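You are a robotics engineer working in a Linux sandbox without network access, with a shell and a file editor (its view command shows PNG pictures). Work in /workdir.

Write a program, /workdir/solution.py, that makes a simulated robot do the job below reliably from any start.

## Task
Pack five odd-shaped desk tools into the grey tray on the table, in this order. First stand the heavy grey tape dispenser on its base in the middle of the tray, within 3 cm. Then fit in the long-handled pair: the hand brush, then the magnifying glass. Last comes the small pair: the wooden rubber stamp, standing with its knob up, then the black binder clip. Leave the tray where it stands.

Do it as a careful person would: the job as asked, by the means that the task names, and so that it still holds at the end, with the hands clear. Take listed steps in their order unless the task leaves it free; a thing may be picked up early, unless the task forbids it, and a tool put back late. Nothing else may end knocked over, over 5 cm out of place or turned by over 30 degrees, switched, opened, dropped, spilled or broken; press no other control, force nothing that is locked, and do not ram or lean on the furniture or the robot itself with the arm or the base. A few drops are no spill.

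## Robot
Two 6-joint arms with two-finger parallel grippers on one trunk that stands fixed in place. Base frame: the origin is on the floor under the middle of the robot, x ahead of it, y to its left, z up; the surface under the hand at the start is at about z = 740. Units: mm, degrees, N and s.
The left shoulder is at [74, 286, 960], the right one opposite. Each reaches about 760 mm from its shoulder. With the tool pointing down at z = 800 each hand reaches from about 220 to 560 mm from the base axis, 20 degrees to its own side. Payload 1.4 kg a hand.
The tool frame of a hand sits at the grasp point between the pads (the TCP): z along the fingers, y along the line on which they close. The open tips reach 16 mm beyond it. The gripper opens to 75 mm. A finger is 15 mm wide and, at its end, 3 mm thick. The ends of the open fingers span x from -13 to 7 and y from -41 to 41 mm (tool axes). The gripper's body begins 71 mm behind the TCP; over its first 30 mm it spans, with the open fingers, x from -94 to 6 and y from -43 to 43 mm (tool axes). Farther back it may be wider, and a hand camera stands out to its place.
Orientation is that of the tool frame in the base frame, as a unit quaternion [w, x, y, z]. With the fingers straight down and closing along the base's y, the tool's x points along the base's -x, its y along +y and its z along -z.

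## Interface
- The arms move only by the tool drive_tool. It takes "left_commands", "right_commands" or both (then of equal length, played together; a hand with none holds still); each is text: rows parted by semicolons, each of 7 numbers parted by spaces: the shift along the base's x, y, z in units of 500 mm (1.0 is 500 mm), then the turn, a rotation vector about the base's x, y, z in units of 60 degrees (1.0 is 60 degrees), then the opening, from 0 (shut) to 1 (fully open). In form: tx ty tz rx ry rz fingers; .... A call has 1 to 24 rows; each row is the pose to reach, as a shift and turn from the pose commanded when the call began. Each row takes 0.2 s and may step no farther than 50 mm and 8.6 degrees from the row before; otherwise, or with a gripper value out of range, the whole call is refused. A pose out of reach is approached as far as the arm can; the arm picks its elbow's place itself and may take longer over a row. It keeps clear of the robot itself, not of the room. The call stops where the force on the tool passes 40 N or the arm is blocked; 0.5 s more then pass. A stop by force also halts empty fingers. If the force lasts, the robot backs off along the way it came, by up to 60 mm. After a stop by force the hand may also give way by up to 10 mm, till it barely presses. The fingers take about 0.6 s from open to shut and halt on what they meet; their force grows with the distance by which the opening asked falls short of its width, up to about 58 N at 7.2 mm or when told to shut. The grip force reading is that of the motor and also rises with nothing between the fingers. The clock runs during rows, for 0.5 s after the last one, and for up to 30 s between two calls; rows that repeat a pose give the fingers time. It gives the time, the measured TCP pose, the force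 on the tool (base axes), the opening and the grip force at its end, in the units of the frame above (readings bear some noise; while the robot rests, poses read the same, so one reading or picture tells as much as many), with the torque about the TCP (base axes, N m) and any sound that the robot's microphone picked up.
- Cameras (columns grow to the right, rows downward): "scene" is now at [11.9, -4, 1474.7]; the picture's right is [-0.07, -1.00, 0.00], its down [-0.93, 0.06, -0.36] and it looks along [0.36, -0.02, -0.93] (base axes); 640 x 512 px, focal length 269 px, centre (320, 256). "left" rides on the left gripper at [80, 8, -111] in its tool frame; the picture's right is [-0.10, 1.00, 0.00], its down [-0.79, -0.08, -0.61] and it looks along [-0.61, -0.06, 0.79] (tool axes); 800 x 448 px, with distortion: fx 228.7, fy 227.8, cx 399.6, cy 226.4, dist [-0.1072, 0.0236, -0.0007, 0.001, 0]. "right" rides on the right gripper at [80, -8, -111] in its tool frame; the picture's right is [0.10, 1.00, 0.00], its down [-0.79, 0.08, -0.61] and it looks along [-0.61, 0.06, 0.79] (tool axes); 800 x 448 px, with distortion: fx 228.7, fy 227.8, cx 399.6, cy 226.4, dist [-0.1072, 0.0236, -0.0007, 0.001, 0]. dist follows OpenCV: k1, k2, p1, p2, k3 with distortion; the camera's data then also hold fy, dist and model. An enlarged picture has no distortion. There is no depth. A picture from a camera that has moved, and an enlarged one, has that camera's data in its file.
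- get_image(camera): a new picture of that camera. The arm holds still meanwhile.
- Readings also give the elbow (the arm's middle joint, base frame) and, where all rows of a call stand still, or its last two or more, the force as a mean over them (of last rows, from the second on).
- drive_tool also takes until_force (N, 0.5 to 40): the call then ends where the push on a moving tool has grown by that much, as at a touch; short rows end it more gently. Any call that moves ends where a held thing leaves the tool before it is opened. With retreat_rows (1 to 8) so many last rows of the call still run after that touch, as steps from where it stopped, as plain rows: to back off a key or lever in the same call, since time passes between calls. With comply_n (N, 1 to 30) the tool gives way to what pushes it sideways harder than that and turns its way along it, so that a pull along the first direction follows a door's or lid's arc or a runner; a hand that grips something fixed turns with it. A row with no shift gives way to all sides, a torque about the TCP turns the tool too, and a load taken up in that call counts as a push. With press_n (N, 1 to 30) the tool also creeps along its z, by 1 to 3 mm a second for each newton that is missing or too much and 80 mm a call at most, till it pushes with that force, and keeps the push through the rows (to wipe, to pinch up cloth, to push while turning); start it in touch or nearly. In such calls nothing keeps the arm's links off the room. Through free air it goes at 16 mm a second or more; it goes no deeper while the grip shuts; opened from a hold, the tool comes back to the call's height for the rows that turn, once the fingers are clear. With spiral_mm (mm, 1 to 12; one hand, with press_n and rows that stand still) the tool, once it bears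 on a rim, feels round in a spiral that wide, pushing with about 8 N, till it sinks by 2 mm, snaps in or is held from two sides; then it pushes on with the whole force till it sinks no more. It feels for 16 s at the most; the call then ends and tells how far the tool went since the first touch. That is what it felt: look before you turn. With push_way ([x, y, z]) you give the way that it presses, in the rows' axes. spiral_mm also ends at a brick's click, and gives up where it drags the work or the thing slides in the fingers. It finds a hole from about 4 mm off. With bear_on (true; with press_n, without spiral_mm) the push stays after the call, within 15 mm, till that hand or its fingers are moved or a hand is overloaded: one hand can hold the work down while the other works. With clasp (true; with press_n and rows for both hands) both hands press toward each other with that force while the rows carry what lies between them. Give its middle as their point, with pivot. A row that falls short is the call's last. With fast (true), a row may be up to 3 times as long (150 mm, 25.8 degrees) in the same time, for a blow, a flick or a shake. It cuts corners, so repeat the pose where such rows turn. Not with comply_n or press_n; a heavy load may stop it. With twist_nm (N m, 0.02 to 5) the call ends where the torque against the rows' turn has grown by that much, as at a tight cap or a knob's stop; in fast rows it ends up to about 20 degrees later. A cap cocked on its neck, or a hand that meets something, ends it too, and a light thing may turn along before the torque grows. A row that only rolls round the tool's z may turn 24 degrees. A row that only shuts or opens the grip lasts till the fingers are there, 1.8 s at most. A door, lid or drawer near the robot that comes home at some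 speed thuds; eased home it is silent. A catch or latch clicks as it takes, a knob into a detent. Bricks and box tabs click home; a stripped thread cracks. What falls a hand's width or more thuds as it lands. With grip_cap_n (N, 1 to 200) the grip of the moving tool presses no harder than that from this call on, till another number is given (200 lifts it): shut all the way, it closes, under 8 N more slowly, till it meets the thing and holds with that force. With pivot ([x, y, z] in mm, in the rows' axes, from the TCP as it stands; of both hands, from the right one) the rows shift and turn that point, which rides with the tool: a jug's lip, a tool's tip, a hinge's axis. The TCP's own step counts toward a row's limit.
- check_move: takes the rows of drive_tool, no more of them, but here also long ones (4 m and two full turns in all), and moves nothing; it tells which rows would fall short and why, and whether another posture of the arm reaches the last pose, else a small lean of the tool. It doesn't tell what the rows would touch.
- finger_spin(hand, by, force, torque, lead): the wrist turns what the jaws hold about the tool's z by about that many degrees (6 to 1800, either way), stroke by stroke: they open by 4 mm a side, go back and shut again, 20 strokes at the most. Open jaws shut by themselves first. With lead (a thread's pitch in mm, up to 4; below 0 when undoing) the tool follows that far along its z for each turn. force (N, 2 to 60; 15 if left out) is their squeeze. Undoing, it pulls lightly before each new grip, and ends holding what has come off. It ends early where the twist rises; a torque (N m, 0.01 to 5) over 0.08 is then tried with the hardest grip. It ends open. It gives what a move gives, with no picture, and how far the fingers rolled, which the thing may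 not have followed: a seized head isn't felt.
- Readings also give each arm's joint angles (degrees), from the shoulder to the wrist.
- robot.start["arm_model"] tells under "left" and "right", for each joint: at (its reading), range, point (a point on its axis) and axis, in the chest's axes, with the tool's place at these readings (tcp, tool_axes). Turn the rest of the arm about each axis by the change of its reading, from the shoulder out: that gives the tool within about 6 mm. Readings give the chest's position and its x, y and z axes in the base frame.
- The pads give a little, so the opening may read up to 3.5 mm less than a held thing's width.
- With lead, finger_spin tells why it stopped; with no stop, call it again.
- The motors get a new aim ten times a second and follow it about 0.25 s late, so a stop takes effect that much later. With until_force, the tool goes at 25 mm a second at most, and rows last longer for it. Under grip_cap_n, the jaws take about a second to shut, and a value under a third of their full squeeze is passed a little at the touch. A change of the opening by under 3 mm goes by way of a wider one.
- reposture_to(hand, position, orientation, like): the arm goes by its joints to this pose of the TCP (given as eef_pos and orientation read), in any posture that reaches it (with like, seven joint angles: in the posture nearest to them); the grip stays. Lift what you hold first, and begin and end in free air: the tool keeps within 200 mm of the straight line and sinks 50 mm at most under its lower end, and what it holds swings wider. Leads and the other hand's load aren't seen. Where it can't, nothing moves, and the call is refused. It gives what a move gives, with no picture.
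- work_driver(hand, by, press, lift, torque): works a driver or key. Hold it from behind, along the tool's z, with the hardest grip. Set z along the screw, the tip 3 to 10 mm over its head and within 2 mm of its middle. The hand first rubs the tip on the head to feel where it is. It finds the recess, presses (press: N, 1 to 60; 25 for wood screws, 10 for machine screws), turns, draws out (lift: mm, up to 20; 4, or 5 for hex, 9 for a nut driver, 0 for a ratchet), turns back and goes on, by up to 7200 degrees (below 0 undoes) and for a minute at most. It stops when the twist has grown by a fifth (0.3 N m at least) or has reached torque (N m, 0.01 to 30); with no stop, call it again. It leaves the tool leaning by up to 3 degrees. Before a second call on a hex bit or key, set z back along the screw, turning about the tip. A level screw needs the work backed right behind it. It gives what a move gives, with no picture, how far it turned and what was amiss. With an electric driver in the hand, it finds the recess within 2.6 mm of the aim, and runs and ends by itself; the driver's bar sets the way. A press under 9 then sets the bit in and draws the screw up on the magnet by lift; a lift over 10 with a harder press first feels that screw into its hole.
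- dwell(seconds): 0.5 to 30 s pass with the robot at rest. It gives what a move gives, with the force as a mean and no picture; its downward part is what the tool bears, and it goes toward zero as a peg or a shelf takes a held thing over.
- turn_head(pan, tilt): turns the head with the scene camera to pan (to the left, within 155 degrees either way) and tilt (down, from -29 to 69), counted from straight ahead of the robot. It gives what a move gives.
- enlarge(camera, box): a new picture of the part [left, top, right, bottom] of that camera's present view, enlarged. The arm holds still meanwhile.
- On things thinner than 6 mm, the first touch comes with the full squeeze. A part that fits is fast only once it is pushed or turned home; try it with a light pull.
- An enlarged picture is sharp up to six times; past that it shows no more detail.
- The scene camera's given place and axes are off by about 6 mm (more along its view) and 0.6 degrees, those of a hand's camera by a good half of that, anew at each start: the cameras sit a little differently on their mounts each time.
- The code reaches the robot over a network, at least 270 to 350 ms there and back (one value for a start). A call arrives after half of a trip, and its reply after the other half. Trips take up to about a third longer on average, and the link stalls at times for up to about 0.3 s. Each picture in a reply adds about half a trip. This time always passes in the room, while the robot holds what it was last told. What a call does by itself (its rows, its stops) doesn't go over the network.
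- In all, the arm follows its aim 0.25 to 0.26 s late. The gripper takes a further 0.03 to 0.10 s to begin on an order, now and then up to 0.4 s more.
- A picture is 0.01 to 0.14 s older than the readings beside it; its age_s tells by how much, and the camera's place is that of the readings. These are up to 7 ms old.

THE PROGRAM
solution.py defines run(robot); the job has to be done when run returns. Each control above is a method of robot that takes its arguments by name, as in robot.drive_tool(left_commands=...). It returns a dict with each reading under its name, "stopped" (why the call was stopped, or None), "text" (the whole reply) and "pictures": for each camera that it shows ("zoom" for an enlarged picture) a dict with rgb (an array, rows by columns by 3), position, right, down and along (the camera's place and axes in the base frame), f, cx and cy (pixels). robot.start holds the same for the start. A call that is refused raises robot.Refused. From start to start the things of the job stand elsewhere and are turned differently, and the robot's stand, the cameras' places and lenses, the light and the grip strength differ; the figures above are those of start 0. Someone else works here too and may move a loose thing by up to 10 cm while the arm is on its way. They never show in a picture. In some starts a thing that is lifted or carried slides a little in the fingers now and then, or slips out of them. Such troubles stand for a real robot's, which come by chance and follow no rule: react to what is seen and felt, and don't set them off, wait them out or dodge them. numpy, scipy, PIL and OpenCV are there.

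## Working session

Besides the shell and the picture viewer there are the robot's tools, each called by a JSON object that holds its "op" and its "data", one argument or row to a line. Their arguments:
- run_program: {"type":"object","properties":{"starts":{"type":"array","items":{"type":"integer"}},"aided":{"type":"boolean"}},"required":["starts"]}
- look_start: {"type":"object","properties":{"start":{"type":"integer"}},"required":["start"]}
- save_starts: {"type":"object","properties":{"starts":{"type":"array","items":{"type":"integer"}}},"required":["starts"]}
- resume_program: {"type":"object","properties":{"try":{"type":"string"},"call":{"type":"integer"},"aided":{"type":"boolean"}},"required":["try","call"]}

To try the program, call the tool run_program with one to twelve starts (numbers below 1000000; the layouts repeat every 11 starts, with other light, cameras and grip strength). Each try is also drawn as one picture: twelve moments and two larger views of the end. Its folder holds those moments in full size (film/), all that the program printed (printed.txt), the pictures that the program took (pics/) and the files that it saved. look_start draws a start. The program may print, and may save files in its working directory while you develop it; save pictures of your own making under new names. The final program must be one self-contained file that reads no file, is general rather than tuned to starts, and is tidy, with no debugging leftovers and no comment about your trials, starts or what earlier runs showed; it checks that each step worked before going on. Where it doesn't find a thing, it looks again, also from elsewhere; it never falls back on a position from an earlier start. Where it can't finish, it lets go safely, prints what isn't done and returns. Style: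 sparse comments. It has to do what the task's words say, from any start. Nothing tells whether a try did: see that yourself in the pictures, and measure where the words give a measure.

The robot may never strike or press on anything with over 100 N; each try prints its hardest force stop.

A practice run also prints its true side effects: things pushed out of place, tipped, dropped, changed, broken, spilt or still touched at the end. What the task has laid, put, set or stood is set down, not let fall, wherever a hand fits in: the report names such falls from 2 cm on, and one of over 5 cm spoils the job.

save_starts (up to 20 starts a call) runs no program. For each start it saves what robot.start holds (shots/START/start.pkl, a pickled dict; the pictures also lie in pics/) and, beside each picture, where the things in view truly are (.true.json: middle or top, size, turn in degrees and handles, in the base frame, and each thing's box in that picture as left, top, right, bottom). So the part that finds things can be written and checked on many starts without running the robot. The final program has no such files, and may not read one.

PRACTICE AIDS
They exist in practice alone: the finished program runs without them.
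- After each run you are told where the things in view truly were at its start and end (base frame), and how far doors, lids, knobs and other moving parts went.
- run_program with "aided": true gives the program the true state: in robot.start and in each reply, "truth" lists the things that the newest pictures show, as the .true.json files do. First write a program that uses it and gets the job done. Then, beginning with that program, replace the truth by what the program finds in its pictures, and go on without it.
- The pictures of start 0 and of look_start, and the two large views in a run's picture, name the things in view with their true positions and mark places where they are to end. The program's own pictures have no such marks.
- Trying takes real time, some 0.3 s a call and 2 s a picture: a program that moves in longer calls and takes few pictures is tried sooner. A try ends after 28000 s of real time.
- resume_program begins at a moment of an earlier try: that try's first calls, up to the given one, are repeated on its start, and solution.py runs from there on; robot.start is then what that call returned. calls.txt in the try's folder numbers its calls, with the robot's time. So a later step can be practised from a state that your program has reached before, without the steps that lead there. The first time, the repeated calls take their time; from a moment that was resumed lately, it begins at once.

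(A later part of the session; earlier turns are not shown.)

View /workdir/v/m0.png

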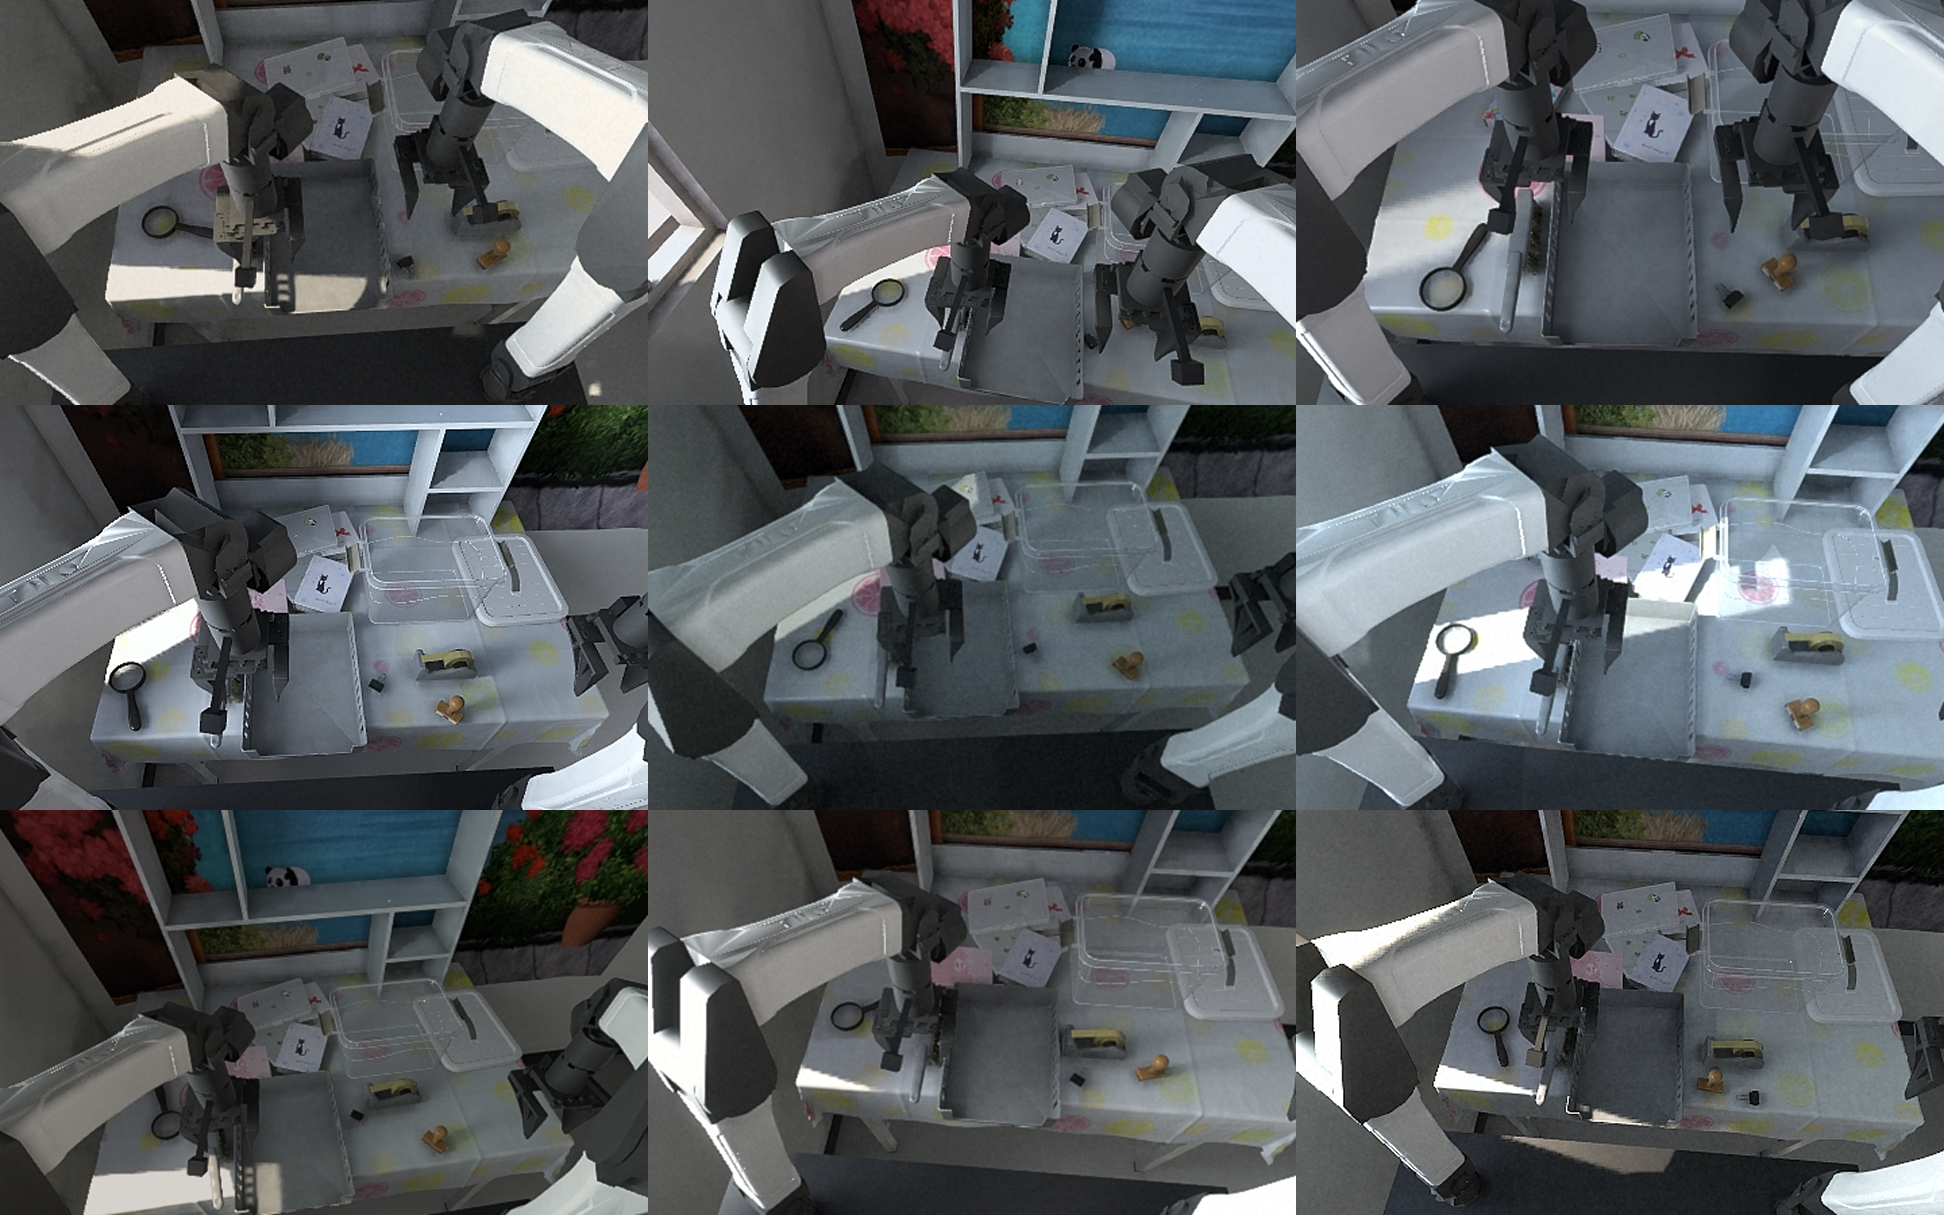

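```bash
cd /workdir; cat > solution.py <<'E'
import numpy as np, pickle, time
from scipy.spatial.transform import Rotation as Rot

def rows_to(d, rv, g, n=None):
    n = n or int(max(1, np.ceil(np.linalg.norm(d)/45), np.ceil(np.linalg.norm(rv)/8)))
    return '; '.join(' '.join(f'{v:.5f}' for v in [*(np.array(d)*(i+1)/n/500), *(np.array(rv)*(i+1)/n/60), g]) for i in range(n))

def proj(p, X):
    d = np.array(X)-p['position']
    z = d@p['along']
    return p['cx']+p['f']*(d@p['right'])/z, p['cy']+p['f']*(d@p['down'])/z

def run(robot):
    s = robot.start
    print([k for k in s])
    print([m for m in dir(robot) if not m.startswith('_')])
    dl = np.array([200, 520, 1000])-s['left_eef_pos']
    dr = np.array([200, -520, 1000])-s['right_eef_pos']
    r = robot.drive_tool(left_commands=rows_to(dl, [0,0,0], 1, 14), right_commands=rows_to(dr, [0,0,0], 1, 14))
    print(r['text'], list(r), list(r['pictures']))
    r = robot.turn_head(pan=0, tilt=60)
    print(r['text'], list(r['pictures']))
    r = robot.get_image(camera='scene')
    print(r['text'], list(r['pictures']))
    p = r['pictures']['scene']
    truth = {t['name']: t for t in r['truth'] if 'centre' in t}
    for k in ['tape dispenser','hand brush','magnifying glass','rubber stamp','binder clip','letter tray']:
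        u, v = proj(p, truth[k]['centre'])
        w = 53 if k != 'letter tray' else 100
        r = robot.enlarge(camera='scene', box=[int(u-w), int(v-w*.8), int(u+w), int(v+w*.8)])
        z = r['pictures']['zoom']
        print(k, r['text'], {a: (b if a != 'rgb' else b.shape) for a, b in z.items()})
E
```

```text
(no output)
```

{"op": "run_program", "data": {
  "starts": [0],
  "aided": true
}}

```text
start 0: the program crashed; ended at 9 s after 8 calls; force stops 0; side effects: none; picture: runs/002_start0/film.png
truly, at the start (base frame, mm): tape dispenser middle [431.0, -403.0, 776.0], turned -90.0 degrees; letter tray top [410.0, -33.0, 744.0], turned -90.0 degrees; hand brush middle [388.0, 145.0, 779.0], turned 0.0 degrees; magnifying glass middle [466.0, 290.0, 749.0], turned 71.0 degrees; rubber stamp middle [338.0, -398.0, 779.0], turned -66.0 degrees; binder clip middle [327.0, -212.0, 748.0], turned 108.0 degrees; letter tray middle [410.0, -33.0, 772.0], turned -90.0 degrees; left box latch middle [684.0, -163.0, 876.0], turned to 120.0 degrees (shut 0.0, open 120.0); storage box middle [684.0, -348.0, 822.0], turned -90.0 degrees; lilac notebook cover middle [700.0, -101.0, 778.0], turned to -0.0 degrees (shut 0.0, open 185.0); pink notebook cover middle [654.0, 87.0, 785.0], turned to -0.0 degrees (shut 0.0, open 185.0); pink notebook middle [654.0, 89.0, 771.0], turned 4.0 degrees; lilac notebook middle [702.0, -100.0, 764.0], turned -111.0 degrees
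truly, at the end (base frame, mm): tape dispenser middle [431.0, -403.0, 776.0], turned -90.0 degrees; letter tray top [410.0, -33.0, 744.0], turned -90.0 degrees; hand brush middle [388.0, 145.0, 779.0], turned 0.0 degrees; magnifying glass middle [466.0, 290.0, 749.0], turned 71.0 degrees; rubber stamp middle [338.0, -398.0, 779.0], turned -66.0 degrees; binder clip middle [327.0, -212.0, 748.0], turned 108.0 degrees
truly, parts that move: left box latch turns from 0 (shut) to 120 (open) degrees: 120 at the start, 120 to 120 on the way, 120 at the end; lilac notebook cover turns from 0 (shut) to 185 (open) degrees: -0 at the start, -0 to -0 on the way, -0 at the end; pink notebook cover turns from 0 (shut) to 185 (open) degrees: -0 at the start, -0 to -0 on the way, -0 at the end
right_ft_force: [-0.5, 2.8, -1.7]
right_wrist_torque: [-0.12, 0.0, -0.03]
right_gripper_width: 75.1
right_gripper_force: 0.1
right_joint angles: [-49.8, 3.2, 0.0, 96.8, 80.2, 90.4, -49.7]
right_elbow: [82.2, -326.0, 1223.9]
chest position: [0.0, -0.1, 960.0]
chest axes: [[1.0, 0.0, 0.0], [0.0, 1.0, 0.0], [0.0, 0.0, 1.0]]
head pan, tilt: [0.0, 60.1] []
taken ['scene']
tape dispenser 6.02 times; it has an f, cx and cy of its own {'position': array([ 2.3500e+01, -1.0000e-01,  1.4844e+03]), 'right': array([-7.e-04, -1.e+00,  0.e+00]), 'down': array([-8.666e-01,  6.000e-04, -4.990e-01]), 'along': array([ 4.990e-01, -4.000e-04, -8.666e-01]), 'f': 1621.7, 'cx': -475.1, 'cy': 259.0, 'age_s': 0.027, 'rgb': (512, 640, 3)}
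hand brush 6.02 times; it has an f, cx and cy of its own {'position': array([ 2.3500e+01, -1.0000e-01,  1.4844e+03]), 'right': array([-7.e-04, -1.e+00,  0.e+00]), 'down': array([-8.666e-01,  6.000e-04, -4.990e-01]), 'along': array([ 4.990e-01, -4.000e-04, -8.666e-01]), 'f': 1621.7, 'cx': 621.2, 'cy': 186.7, 'age_s': 0.044, 'rgb': (512, 640, 3)}
magnifying glass 6.02 times; it has an f, cx and cy of its own {'position': array([ 2.3500e+01, -1.0000e-01,  1.4844e+03]), 'right': array([-7.e-04, -1.e+00,  0.e+00]), 'down': array([-8.666e-01,  6.000e-04, -4.990e-01]), 'along': array([ 4.990e-01, -4.000e-04, -8.666e-01]), 'f': 1621.7, 'cx': 874.2, 'cy': 289.1, 'age_s': 0.039, 'rgb': (512, 640, 3)}
rubber stamp 6.02 times; it has an f, cx and cy of its own {'position': array([ 2.3500e+01, -1.0000e-01,  1.4844e+03]), 'right': array([-7.e-04, -1.e+00,  0.e+00]), 'down': array([-8.666e-01,  6.000e-04, -4.990e-01]), 'along': array([ 4.990e-01, -4.000e-04, -8.666e-01]), 'f': 1621.7, 'cx': -517.3, 'cy': 90.4, 'age_s': 0.034, 'rgb': (512, 640, 3)}
binder clip 6.04 times; it has an f, cx and cy of its own {'position': array([ 2.3500e+01, -1.0000e-01,  1.4844e+03]), 'right': array([-7.e-04, -1.e+00,  0.e+00]), 'down': array([-8.666e-01,  6.000e-04, -4.990e-01]), 'along': array([ 4.990e-01, -4.000e-04, -8.666e-01]), 'f': 1625.5, 'cx': -114.7, 'cy': 44.7, 'age_s': 0.049, 'rgb': (512, 640, 3)}
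Traceback (most recent call last):
  File "solution.py", line 28, in run
    u, v = proj(p, truth[k]['centre'])
                   ~~~~~^^^
KeyError: 'letter tray'
```

```bash
cd /workdir; ls -R runs/002_start0; cat runs/002_start0/printed.txt | head -60; cat runs/002_start0/calls.txt
```

```text
runs/002_start0:
calls.txt
film
film.png
pics
printed.txt
solution.py

runs/002_start0/film:
00_0s.png
01_0s.png
02_0s.png
03_5s.png
04_5s.png
05_5s.png
06_5s.png
07_5s.png
08_5s.png
09_9s.png
10_9s.png
11_9s.png

runs/002_start0/pics:
000_left.json
000_left.png
000_right.json
000_right.png
000_scene.json
000_scene.png
003_scene.json
003_scene.png
004_zoom.json
004_zoom.png
005_zoom.json
005_zoom.png
006_zoom.json
006_zoom.png
007_zoom.json
007_zoom.png
008_zoom.json
008_zoom.png
['stopped', 'text', 't', 'left_eef_pos', 'left_orientation', 'left_ft_force', 'left_wrist_torque', 'left_gripper_width', 'left_gripper_force', 'left_joint angles', 'left_elbow', 'right_eef_pos', 'right_orientation', 'right_ft_force', 'right_wrist_torque', 'right_gripper_width', 'right_gripper_force', 'right_joint angles', 'right_elbow', 'chest position', 'chest axes', 'head pan, tilt', 'truth', 'pictures', 'arm_model']
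['Refused', 'start']
t: 3.5
left_eef_pos: [198.8, 520.0, 1002.2]
left_orientation: [0.002, 0.001, 1.0, 0.004]
left_ft_force: [-3.7, -4.2, -2.2]
left_wrist_torque: [0.09, 0.0, 0.06]
left_gripper_width: 75.1
left_gripper_force: 0.2
left_joint angles: [-50.2, 2.7, 0.0, 96.8, 80.0, 90.2, -50.3]
left_elbow: [81.0, 324.9, 1224.0]
right_eef_pos: [199.0, -518.8, 1000.5]
right_orientation: [-0.004, 0.001, 1.0, -0.002]
right_ft_force: [-2.6, 3.8, -3.2]
right_wrist_torque: [-0.08, 0.04, -0.08]
right_gripper_width: 75.1
right_gripper_force: 0.0
right_joint angles: [-49.8, 3.2, 0.0, 96.8, 80.3, 90.5, -49.7]
right_elbow: [82.2, -326.0, 1223.9]
left joints allow a turn about the tool's z of: [60.0, -180.0]
right joints allow a turn about the tool's z of: [180.0, -60.0]
chest position: [0.0, -0.1, 960.0]
chest axes: [[1.0, 0.0, 0.0], [0.0, 1.0, 0.0], [0.0, 0.0, 1.0]]
head pan, tilt: [-3.9, 68.8] ['stopped', 'text', 't', 'left_eef_pos', 'left_orientation', 'left_ft_force', 'left_wrist_torque', 'left_gripper_width', 'left_gripper_force', 'left_joint angles', 'left_elbow', 'right_eef_pos', 'right_orientation', 'right_ft_force', 'right_wrist_torque', 'right_gripper_width', 'right_gripper_force', 'right_joint angles', 'right_elbow', "left joints allow a turn about the tool's z of", "right joints allow a turn about the tool's z of", 'chest position', 'chest axes', 'head pan, tilt', 'truth', 'pictures'] []
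t: 5.0
left_eef_pos: [199.0, 520.4, 1002.3]
left_orientation: [0.002, 0.001, 1.0, 0.004]
left_ft_force: [-2.3, -3.7, -2.2]
left_wrist_torque: [0.09, 0.01, 0.02]
left_gripper_width: 75.1
left_gripper_force: 0.0
left_joint angles: [-50.2, 2.7, 0.0, 96.7, 80.0, 90.2, -50.3]
left_elbow: [81.0, 324.9, 1224.0]
right_eef_pos: [199.2, -518.8, 1000.5]
right_orientation: [-0.003, 0.002, 1.0, -0.002]
right_ft_force: [-0.5, 2.8, -1.7]
right_wrist_torque: [-0.12, 0.0, -0.03]
right_gripper_width: 75.1
right_gripper_force: 0.1
right_joint angles: [-49.8, 3.2, 0.0, 96.8, 80.2, 90.4, -49.7]
right_elbow: [82.2, -326.0, 1223.9]
chest position: [0.0, -0.1, 960.0]
chest axes: [[1.0, 0.0, 0.0], [0.0, 1.0, 0.0], [0.0, 0.0, 1.0]]
head pan, tilt: [0.0, 60.1] []
taken ['scene']
tape dispenser 6.02 times; it has an f, cx and cy of its own {'position': array([ 2.3500e+01, -1.0000e-01,  1.4844e+03]), 'right': array([-7.e-04, -1.e+00,  0.e+00]), 'down': array([-8.666e-01,  6.000e-04, -4.990e-01]), 'along': array([ 4.990e-01, -4.000e-04, -8.666e-01]), 'f': 1621.7, 'cx': -475.1, 'cy': 259.0, 'age_s': 0.027, 'rgb': (512, 640, 3)}
hand brush 6.02 times; it has an f, cx and cy of its own {'position': array([ 2.3500e+01, -1.0000e-01,  1.4844e+03]), 'right': array([-7.e-04, -1.e+00,  0.e+00]), 'down': array([-8.666e-01,  6.000e-04, -4.990e-01]), 'along': array([ 4.990e-01, -4.000e-04, -8.666e-01]), 'f': 1621.7, 'cx': 621.2, 'cy': 186.7, 'age_s': 0.044, 'rgb': (512, 640, 3)}
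magnifying glass 6.02 times; it has an f, cx and cy of its own {'position': array([ 2.3500e+01, -1.0000e-01,  1.4844e+03]), 'right': array([-7.e-04, -1.e+00,  0.e+00]), 'down': array([-8.666e-01,  6.000e-04, -4.990e-01]), 'along': array([ 4.990e-01, -4.000e-04, -8.666e-01]), 'f': 1621.7, 'cx': 874.2, 'cy': 289.1, 'age_s': 0.039, 'rgb': (512, 640, 3)}
rubber stamp 6.02 times; it has an f, cx and cy of its own {'position': array([ 2.3500e+01, -1.0000e-01,  1.4844e+03]), 'right': array([-7.e-04, -1.e+00,  0.e+00]), 'down': array([-8.666e-01,  6.000e-04, -4.990e-01]), 'along': array([ 4.990e-01, -4.000e-04, -8.666e-01]), 'f': 1621.7, 'cx': -517.3, 'cy': 90.4, 'age_s': 0.034, 'rgb': (512, 640, 3)}
binder clip 6.04 times; it has an f, cx and cy of its own {'position': array([ 2.3500e+01, -1.0000e-01,  1.4844e+03]), 'right': array([-7.e-04, -1.e+00,  0.e+00]), 'down': array([-8.666e-01,  6.000e-04, -4.990e-01]), 'along': array([ 4.990e-01, -4.000e-04, -8.666e-01]), 'f': 1625.5, 'cx': -114.7, 'cy': 44.7, 'age_s': 0.049, 'rgb': (512, 640, 3)}
Traceback (most recent call last):
  File "solution.py", line 28, in run
    u, v = proj(p, truth[k]['centre'])
                   ~~~~~^^^
KeyError: 'letter tray'
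1 3.5 s drive_tool
2 5.0 s turn_head
3 5.4 s get_image
4 5.9 s enlarge
5 6.5 s enlarge
6 7.0 s enlarge
7 7.6 s enlarge
8 8.2 s enlarge
```

```bash
cd /workdir; python3 -c "
import cv2,numpy as np
d='runs/002_start0/pics/'
ims=[cv2.imread(d+'003_scene.png')]+[cv2.imread(d+f'00{i}_zoom.png') for i in range(4,9)]
cv2.imwrite('v/a.png',np.vstack([np.hstack(ims[:3]),np.hstack(ims[3:])]))"
```

```text
(no output)
```

View /workdir/v/a.png

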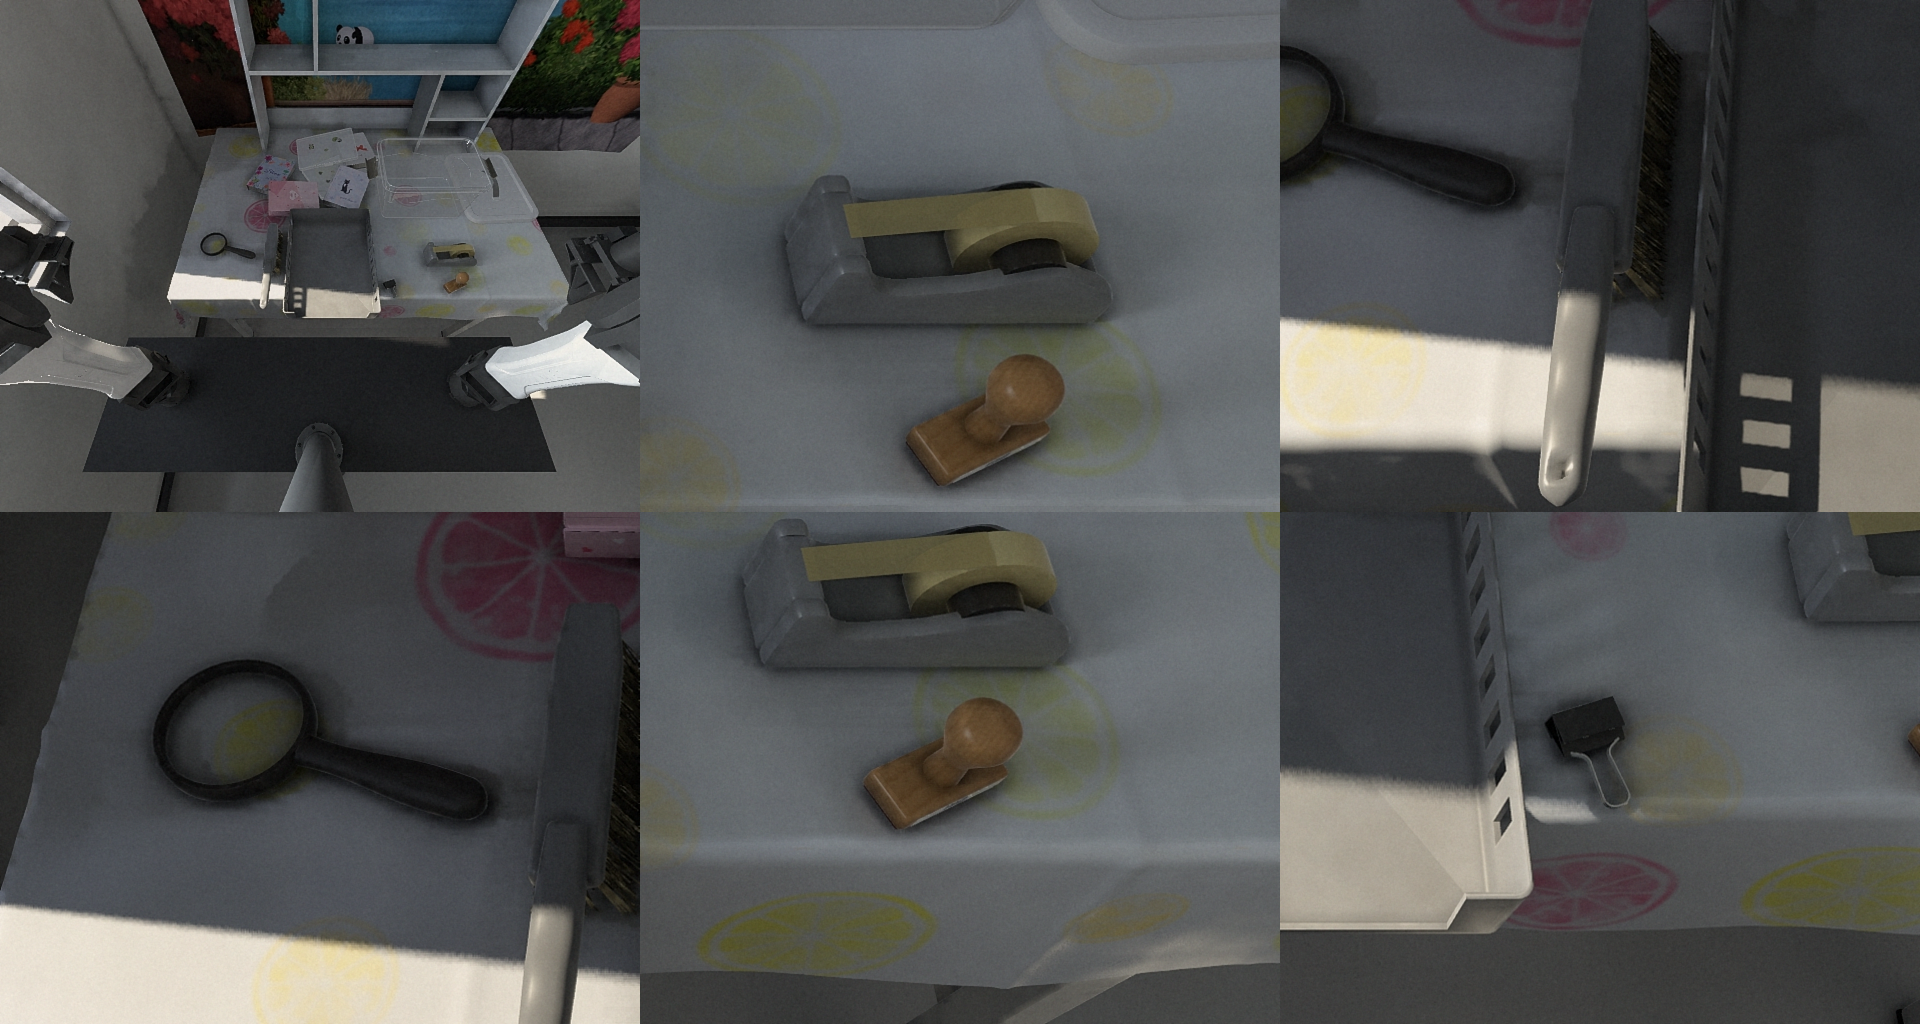

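View /workdir/runs/002_start0/film.png

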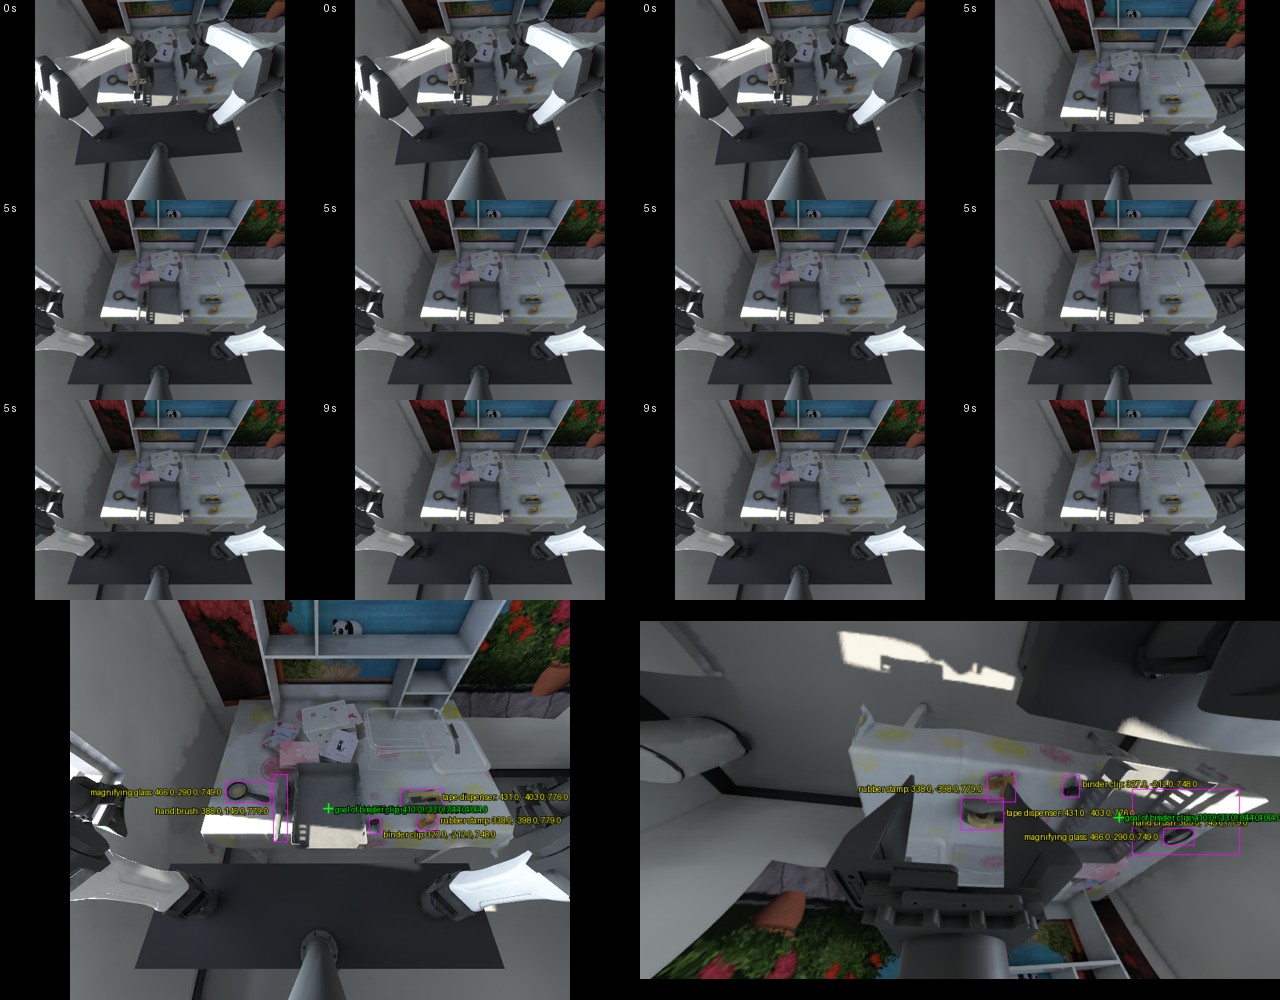

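```bash
cd /workdir; cat > kin.py <<'E'
import numpy as np,pickle
from scipy.spatial.transform import Rotation as Rot
from scipy.optimize import least_squares
s=pickle.load(open('shots/0/start.pkl','rb'))
J=[0,1,3,4,5,6]
def fk(m,q):
    R=np.array(m['tool_axes']).T; p=np.array(m['tcp'],float)
    for k in range(5,-1,-1):
        j=J[k]; a=np.array(m['axis'][j]); a/=np.linalg.norm(a)
        Q=Rot.from_rotvec(a*np.radians(q[k]-m['at'][j])).as_matrix(); c=np.array(m['point'][j])
        p=Q@(p-c)+c; R=Q@R
    return p+[0,0,960],R
def down(yaw): return Rot.from_euler('z',yaw,degrees=True).as_matrix()@np.diag([-1.,1,-1])
def ik(m,p,R):
    rg=np.array(m['range'])[J]; q0=np.array(m['at'])[J]
    def f(q):
        a,B=fk(m,q); return np.r_[a-p,Rot.from_matrix(B@R.T).as_rotvec()*200]
    r=least_squares(f,q0,bounds=(rg[:,0],rg[:,1])); return r.x,np.linalg.norm(r.fun)
if __name__=='__main__':
    m=s['arm_model']['left']
    for z in (750,800,850,900,950,1000):
        for yaw in (0,90):
            out=[]
            for r in range(100,760,40):
                q,e=ik(m,np.array([60+r,300,z]),down(yaw)); out.append(f'{r}:{e:.0f}')
            print(z,yaw,' '.join(out))
    for r in (200,300,400,500,600): print(r,ik(m,np.array([60+r,300,760]),down(0))[0].round())
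    for y in (-60,0,60): print(y,ik(m,np.array([460,300,760]),down(y))[0].round(), ik(s['arm_model']['right'],np.array([460,-300,760]),down(y))[0].round())
E
python3 kin.py
```

```text
750 0 100:0 140:0 180:0 220:0 260:0 300:0 340:0 380:0 420:0 460:0 500:6 540:31 580:56 620:82 660:107 700:133 740:159
750 90 100:0 140:0 180:0 220:0 260:0 300:0 340:0 380:0 420:0 460:0 500:0 540:4 580:29 620:55 660:80 700:106 740:133
800 0 100:0 140:0 180:0 220:0 260:0 300:0 340:0 380:0 420:0 460:0 500:9 540:35 580:60 620:85 660:110 700:135 740:161
800 90 100:0 140:0 180:0 220:0 260:0 300:0 340:0 380:0 420:0 460:0 500:0 540:7 580:32 620:57 660:83 700:108 740:134
850 0 100:0 140:0 180:0 220:0 260:0 300:0 340:0 380:0 420:0 460:0 500:16 540:41 580:66 620:91 660:115 700:140 740:166
850 90 100:0 140:0 180:0 220:0 260:0 300:0 340:0 380:0 420:0 460:0 500:0 540:14 580:39 620:63 660:88 700:113 740:139
900 0 100:0 140:0 180:0 220:0 260:0 300:0 340:0 380:0 420:0 460:4 500:26 540:51 580:75 620:99 660:124 700:148 740:173
900 90 100:0 140:0 180:0 220:0 260:0 300:0 340:0 380:0 420:0 460:0 500:2 540:24 580:47 620:72 660:96 700:120 740:145
950 0 100:0 140:0 180:0 220:0 260:0 300:0 340:0 380:0 420:1 460:20 500:40 540:63 580:87 620:110 660:134 700:158 740:182
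950 90 100:0 140:0 180:0 220:0 260:0 300:0 340:0 380:0 420:0 460:0 500:17 540:37 580:59 620:82 660:106 700:130 740:154
1000 0 100:0 140:0 180:0 220:0 260:0 300:0 340:0 380:8 420:22 460:39 500:57 540:78 580:101 620:124 660:147 700:170 740:193
1000 90 100:13 140:0 180:0 220:0 260:0 300:0 340:0 380:0 420:7 460:20 500:35 540:53 580:73 620:96 660:118 700:141 740:165
200 [ -0.  19. 142.  20.  90.  -0.]
300 [ -0.  34. 115.  31.  90.  -0.]
400 [-0. 51. 83. 46. 90. -0.]
500 [-0. 85. 14. 79. 90. -0.]
600 [-0. 86. 14. 65. 90. -0.]
-60 [  5.  47.  90.  43.  90. -55.] [-5. 47. 90. 43. 90. 55.]
0 [-0. 51. 83. 46. 90. -0.] [ 0. 51. 83. 46. 90. -0.]
60 [-5. 47. 90. 43. 90. 55.] [  5.  47.  90.  43.  90. -55.]
```

```bash
cd /workdir; cat > dev_base.py <<'E'
import numpy as np, pickle, time
from scipy.spatial.transform import Rotation as Rot

def down(yaw, lean=0, roll=0):
    return Rot.from_euler('ZYX', [yaw, -lean, roll], degrees=True).as_matrix() @ np.diag([-1., 1, -1])

def quat(q):
    return Rot.from_quat([q[1], q[2], q[3], q[0]]).as_matrix()

class Bot:
    def __init__(s, robot):
        s.r = robot; s.last = robot.start; s.grip = dict(left=1., right=1.); s.log = []
        s.truth = {}
        s.note(robot.start)
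    def note(s, r):
        if 'left_eef_pos' in r: s.last = r
        for t in r.get('truth', []):
            if 'centre' in t: s.truth[t['name']] = t
        return r
    def pose(s, h):
        return np.array(s.last[h+'_eef_pos']), quat(s.last[h+'_orientation'])
    def go(s, h, p=None, R=None, g=None, step=45, hold=0, **kw):
        p0, R0 = s.pose(h)
        d = np.zeros(3) if p is None else np.array(p)-p0
        rv = np.zeros(3) if R is None else np.degrees(Rot.from_matrix(R@R0.T).as_rotvec())
        if g is not None: s.grip[h] = g
        n = int(max(1, np.ceil(np.linalg.norm(d)/step), np.ceil(np.linalg.norm(rv)/8.3)))
        rows = '; '.join(' '.join(f'{v:.5f}' for v in [*(d*min(i+1,n)/n/500), *(rv*min(i+1,n)/n/60), s.grip[h]]) for i in range(n+hold))
        return s.note(s.r.drive_tool(**{h+'_commands': rows}, **kw))
    def pic(s, cam, box=None, tag=''):
        r = s.r.get_image(camera=cam) if box is None else s.r.enlarge(camera=cam, box=[int(round(b)) for b in box])
        s.note(r)
        p = r['pictures'][cam if box is None else 'zoom']
        s.log.append(dict(cam=cam, tag=tag, box=box, pic=p, truth=r.get('truth'), state={k: v for k, v in s.last.items() if k not in ('pictures', 'truth')}))
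        return p
    def save(s):
        pickle.dump(s.log, open('log.pkl', 'wb'))

def proj(p, X):
    d = np.array(X)-p['position']
    z = d@p['along']
    return p['cx']+p['f']*(d@p['right'])/z, p['cy']+p['f']*(d@p['down'])/z
E
cat dev_base.py > solution.py; cat >> solution.py <<'E'
def run(robot):
    b = Bot(robot)
    b.go('left', [200, 520, 960], down(0)); b.go('right', [200, -520, 960], down(0))
    b.note(robot.turn_head(pan=0, tilt=60))
    p = b.pic('scene')
    T = dict(b.truth)
    u, v = proj(p, [410, -33, 760])
    b.pic('scene', [u-80, v-64, u+80, v+64], 'tray')
    for h, sg in (('left', 1), ('right', -1)):
        for (x, y, z, yaw, lean) in [(300, 300, 930, 0, 0), (450, 300, 900, 0, 0), (520, 300, 880, 0, 15), (400, 150, 900, 0, 0), (400, 150, 900, 60, 0), (400, 150, 900, -90, 0), (380, 0, 900, 0, 0), (300, 0, 900, -45, 0), (400, 400, 870, 80, 0), (400, 400, 870, 0, 0), (400, 400, 870, -80, 0)]:
            tgt = np.array([x, y*sg, z]); R = down(yaw*sg, lean)
            r = b.go(h, tgt, R)
            pp, RR = b.pose(h)
            print(h, tgt, yaw*sg, (pp-tgt).round(1), np.degrees(Rot.from_matrix(RR@R.T).as_rotvec()).round(1), r[h+'_ft_force'], r['stopped'], r['t'])
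            b.pic(h, tag='hand')
            u, v = proj(p, pp+[0, 0, 50])
            b.pic('scene', [u-80, v-64, u+80, v+64], 'see '+h)
        b.go(h, [400, 400*sg, 930], down(0))
        b.go(h, [200, 520*sg, 960], down(0))
    b.save()
E
```

```text
(no output)
```

{"op": "run_program", "data": {
  "starts": [7],
  "aided": true
}}

```text
start 7: the program ran to its end; ended at 94 s after 75 calls; force stops 0; side effects: none; picture: runs/003_start7/film.png
truly, at the start (base frame, mm): tape dispenser middle [506.0, -257.0, 776.0], turned -90.0 degrees; letter tray top [460.0, -33.0, 744.0], turned -90.0 degrees; hand brush middle [438.0, 145.0, 779.0], turned 0.0 degrees; magnifying glass middle [576.0, 317.0, 749.0], turned 121.0 degrees; rubber stamp middle [444.0, -385.0, 779.0], turned 106.0 degrees; binder clip middle [427.0, -224.0, 748.0], turned -123.0 degrees; letter tray middle [460.0, -33.0, 772.0], turned -90.0 degrees; pink notebook cover middle [704.0, 87.0, 785.0], turned to -0.0 degrees (shut 0.0, open 185.0); pink notebook middle [704.0, 89.0, 771.0], turned 4.0 degrees
truly, at the end (base frame, mm): tape dispenser middle [506.0, -257.0, 776.0], turned -90.0 degrees; letter tray top [460.0, -33.0, 744.0], turned -90.0 degrees; hand brush middle [438.0, 145.0, 779.0], turned 0.0 degrees; magnifying glass middle [576.0, 317.0, 749.0], turned 121.0 degrees; rubber stamp middle [444.0, -385.0, 779.0], turned 106.0 degrees; binder clip middle [427.0, -224.0, 748.0], turned -123.0 degrees
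truly, parts that move: pink notebook cover turns from 0 (shut) to 185 (open) degrees: -0 at the start, -0 to -0 on the way, -0 at the end; flowered notebook cover turns from 0 (shut) to 185 (open) degrees: -0 at the start, -0 to -0 on the way, -0 at the end; lilac notebook cover turns from 0 (shut) to 185 (open) degrees: -0 at the start, -0 to -0 on the way, -0 at the end; left box latch turns from 0 (shut) to 120 (open) degrees: 120 at the start, 120 to 120 on the way, 120 at the end; right box latch turns from 0 (shut) to 120 (open) degrees: 120 at the start, 120 to 120 on the way, 120 at the end; four-sticker case lid turns from 0 (shut) to 175 (open) degrees: -0 at the start, -0 to -0 on the way, -0 at the end
left [300 300 930] 0 [0.  2.  0.1] [-0.6 -0.1 -0.2] [-3.5, 1.5, -0.6] None 8.3
left [450 300 900] 0 [ 1.6 -0.9  2.5] [-0.2 -1.   0.3] [-3.9, 0.6, -0.5] None 10.8
left [520 300 880] 0 [-0.8  0.   0.4] [0.2 0.7 0.4] [3.4, -0.1, -0.2] None 12.8
left [400 150 900] 0 [ 0.7 -0.9 -9.9] [ 0.6  0.6 -0.5] [-5.1, 1.9, -2.4] None 16.0
left [400 150 900] 60 [-0.3 -1.4  3. ] [ 0.5  0.1 -0.4] [2.9, -1.4, -0.1] None 19.2
left [400 150 900] -90 [1.  2.5 0.1] [0.2 1.4 1.1] [7.6, -3.6, 0.9] None 24.8
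left [380   0 900] 0 [ 0.3 -0.7  6.7] [ 0.  -0.7 -0.6] [-10.0, 8.0, -2.1] None 28.7
left [300   0 900] -45 [-1.   0.1 -6.9] [1.3 0.5 0.3] [4.1, -4.3, 1.1] None 31.8
left [400 400 870] 80 [-0.7 -1.5  5.8] [ 1.2 -0.6 -1. ] [-6.8, -2.9, -0.6] None 36.7
left [400 400 870] 0 [1.2 1.6 0.1] [0.6 0.1 1.3] [-2.4, -0.4, 0.2] None 40.4
left [400 400 870] -80 [-2.2 -0.9 -5.5] [ 0.4  1.2 -0.1] [5.4, 1.2, -0.5] None 44.1
right [ 300 -300  930] 0 [-1.9 -2.1  0.3] [ 0.2 -0.5  0.2] [-6.1, -0.7, -1.9] None 51.8
right [ 450 -300  900] 0 [3.5 1.3 1.2] [-0.1 -0.9  0.2] [-7.0, 0.4, -0.1] None 54.4
right [ 520 -300  880] 0 [-0.3  0.5  3.3] [ 0.   0.4 -0.2] [-10.1, 0.8, -0.8] None 56.6
right [ 400 -150  900] 0 [  0.2  -3.4 -12.3] [-0.6  0.7  0.3] [1.3, 0.0, -1.2] None 59.4
right [ 400 -150  900] -60 [-2.1  3.8  4.6] [-0.4  0.4 -0. ] [-0.8, 0.4, -0.7] None 62.7
right [ 400 -150  900] 90 [ 0.6 -3.   0.4] [-0.4  1.5 -0.9] [4.7, 2.7, -0.1] None 68.2
right [380   0 900] 0 [0.8 1.  6.7] [-0.3 -0.9  0.5] [-6.2, -6.1, -2.3] None 72.3
right [300   0 900] 45 [ 0.9  0.  -7.6] [-1.2  0.4 -0.5] [4.4, 5.2, 0.8] None 75.3
right [ 400 -400  870] -80 [-3.1  1.2  4.8] [-0.7 -0.5  0.9] [-5.4, 1.8, -1.2] None 80.4
right [ 400 -400  870] 0 [ 1.9 -0.6  1.2] [-0.3 -0.2 -0.8] [-6.3, 1.2, 0.9] None 84.1
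right [ 400 -400  870] 80 [-1.6 -0.5 -4.4] [-0.1  1.  -0.1] [5.7, -1.0, -0.1] None 87.9
```

```bash
cd /workdir; ls runs/003_start7; cat > show.py <<'E'
import cv2,numpy as np,pickle
def load(run): return pickle.load(open(f'runs/{run}/log.pkl','rb'))
def grid(ims,cols,name='v/a.png',size=None,rgb=True):
    if size: ims=[cv2.resize(i,size,interpolation=cv2.INTER_AREA) for i in ims]
    h=max(i.shape[0] for i in ims); w=max(i.shape[1] for i in ims)
    ims=[np.pad(i if i.ndim==3 else np.dstack([i]*3),((0,h-i.shape[0]),(0,w-i.shape[1]),(0,0))) for i in ims]
    while len(ims)%cols: ims.append(np.zeros_like(ims[0]))
    g=np.vstack([np.hstack(ims[i:i+cols]) for i in range(0,len(ims),cols)])
    cv2.imwrite(name,g[...,::-1] if rgb else g)
def bright(im,p=99.0):
    g=np.percentile(im,p); return (np.clip(im/g,0,1)**0.8*255).astype(np.uint8)
E
python3 -c "
from show import *
L=load('003_start7')
H=[l for l in L if l['tag']=='hand']
grid([bright(H[i]['pic']['rgb']) for i in (1,3,4,5,12,14)],2)
S=[l for l in L if l['tag'].startswith('see') or l['tag']=='tray']
grid([bright(S[i]['pic']['rgb']) for i in (0,4,5,6,15,18)],3,'v/b.png')
print(H[3]['truth'])
"
```

```text
calls.txt
film
film.png
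log.pkl
pics
printed.txt
solution.py
[{'name': 'tape dispenser', 'centre': [506.0, -257.0, 776.0], 'size': [150.0, 58.0, 72.0], 'yaw': -90.0, 'tilt': 0, 'foot_top_z': [740.0, 812.0]}, {'name': 'letter tray', 'top': [460.0, -33.0, 744.0], 'size': [240.0, 330.0], 'yaw': -90.0}, {'name': 'hand brush', 'centre': [438.0, 145.0, 779.0], 'size': [284.0, 36.0, 78.0], 'yaw': 0.0, 'tilt': 0, 'foot_top_z': [740.0, 818.0], 'handles': [[353.0, 145.0, 803.0]]}, {'name': 'magnifying glass', 'centre': [576.0, 317.0, 749.0], 'size': [190.0, 83.0, 18.0], 'yaw': 121.0, 'tilt': 0, 'foot_top_z': [740.0, 758.0], 'handles': [[601.0, 276.0, 749.0]]}, {'name': 'rubber stamp', 'centre': [444.0, -385.0, 779.0], 'size': [62.0, 32.0, 78.0], 'yaw': 106.0, 'tilt': 0, 'foot_top_z': [740.0, 818.0], 'handles': [[444.0, -385.0, 801.0]]}, {'name': 'binder clip', 'centre': [427.0, -224.0, 748.0], 'size': [32.0, 53.0, 17.0], 'yaw': -123.0, 'tilt': 0, 'foot_top_z': [740.0, 757.0]}, {'name': 'letter tray', 'centre': [460.0, -33.0, 772.0], 'size': [255.0, 345.0, 65.0], 'yaw': -90.0, 'tilt': 0, 'foot_top_z': [740.0, 805.0]}, {'name': 'pink notebook cover', 'centre': [704.0, 87.0, 785.0], 'handles': [[763.0, 91.0, 792.0]], 'moves': 'turns', 'axis': [0.08, -0.99, -0.12], 'pivot': [643.0, 83.0, 777.0], 'now': -0.0, 'shut_open': [0.0, 185.0]}, {'name': 'pink notebook', 'centre': [704.0, 89.0, 771.0], 'size': [124.0, 170.0, 26.0], 'yaw': 4.0, 'tilt': 10, 'foot_top_z': [740.0, 801.0]}, {'name': 'flowered notebook cover', 'centre': [830.0, 175.0, 767.0], 'handles': [[809.0, 119.0, 767.0]], 'moves': 'turns', 'axis': [-0.94, 0.34, 0.0], 'pivot': [851.0, 232.0, 767.0], 'now': -0.0, 'shut_open': [0.0, 185.0]}, {'name': 'lilac notebook cover', 'centre': [750.0, -101.0, 778.0], 'handles': [[729.0, -157.0, 773.0]], 'moves': 'turns',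 'axis': [-0.93, 0.36, -0.08], 'pivot': [772.0, -45.0, 783.0], 'now': -0.0, 'shut_open': [0.0, 185.0]}]
```

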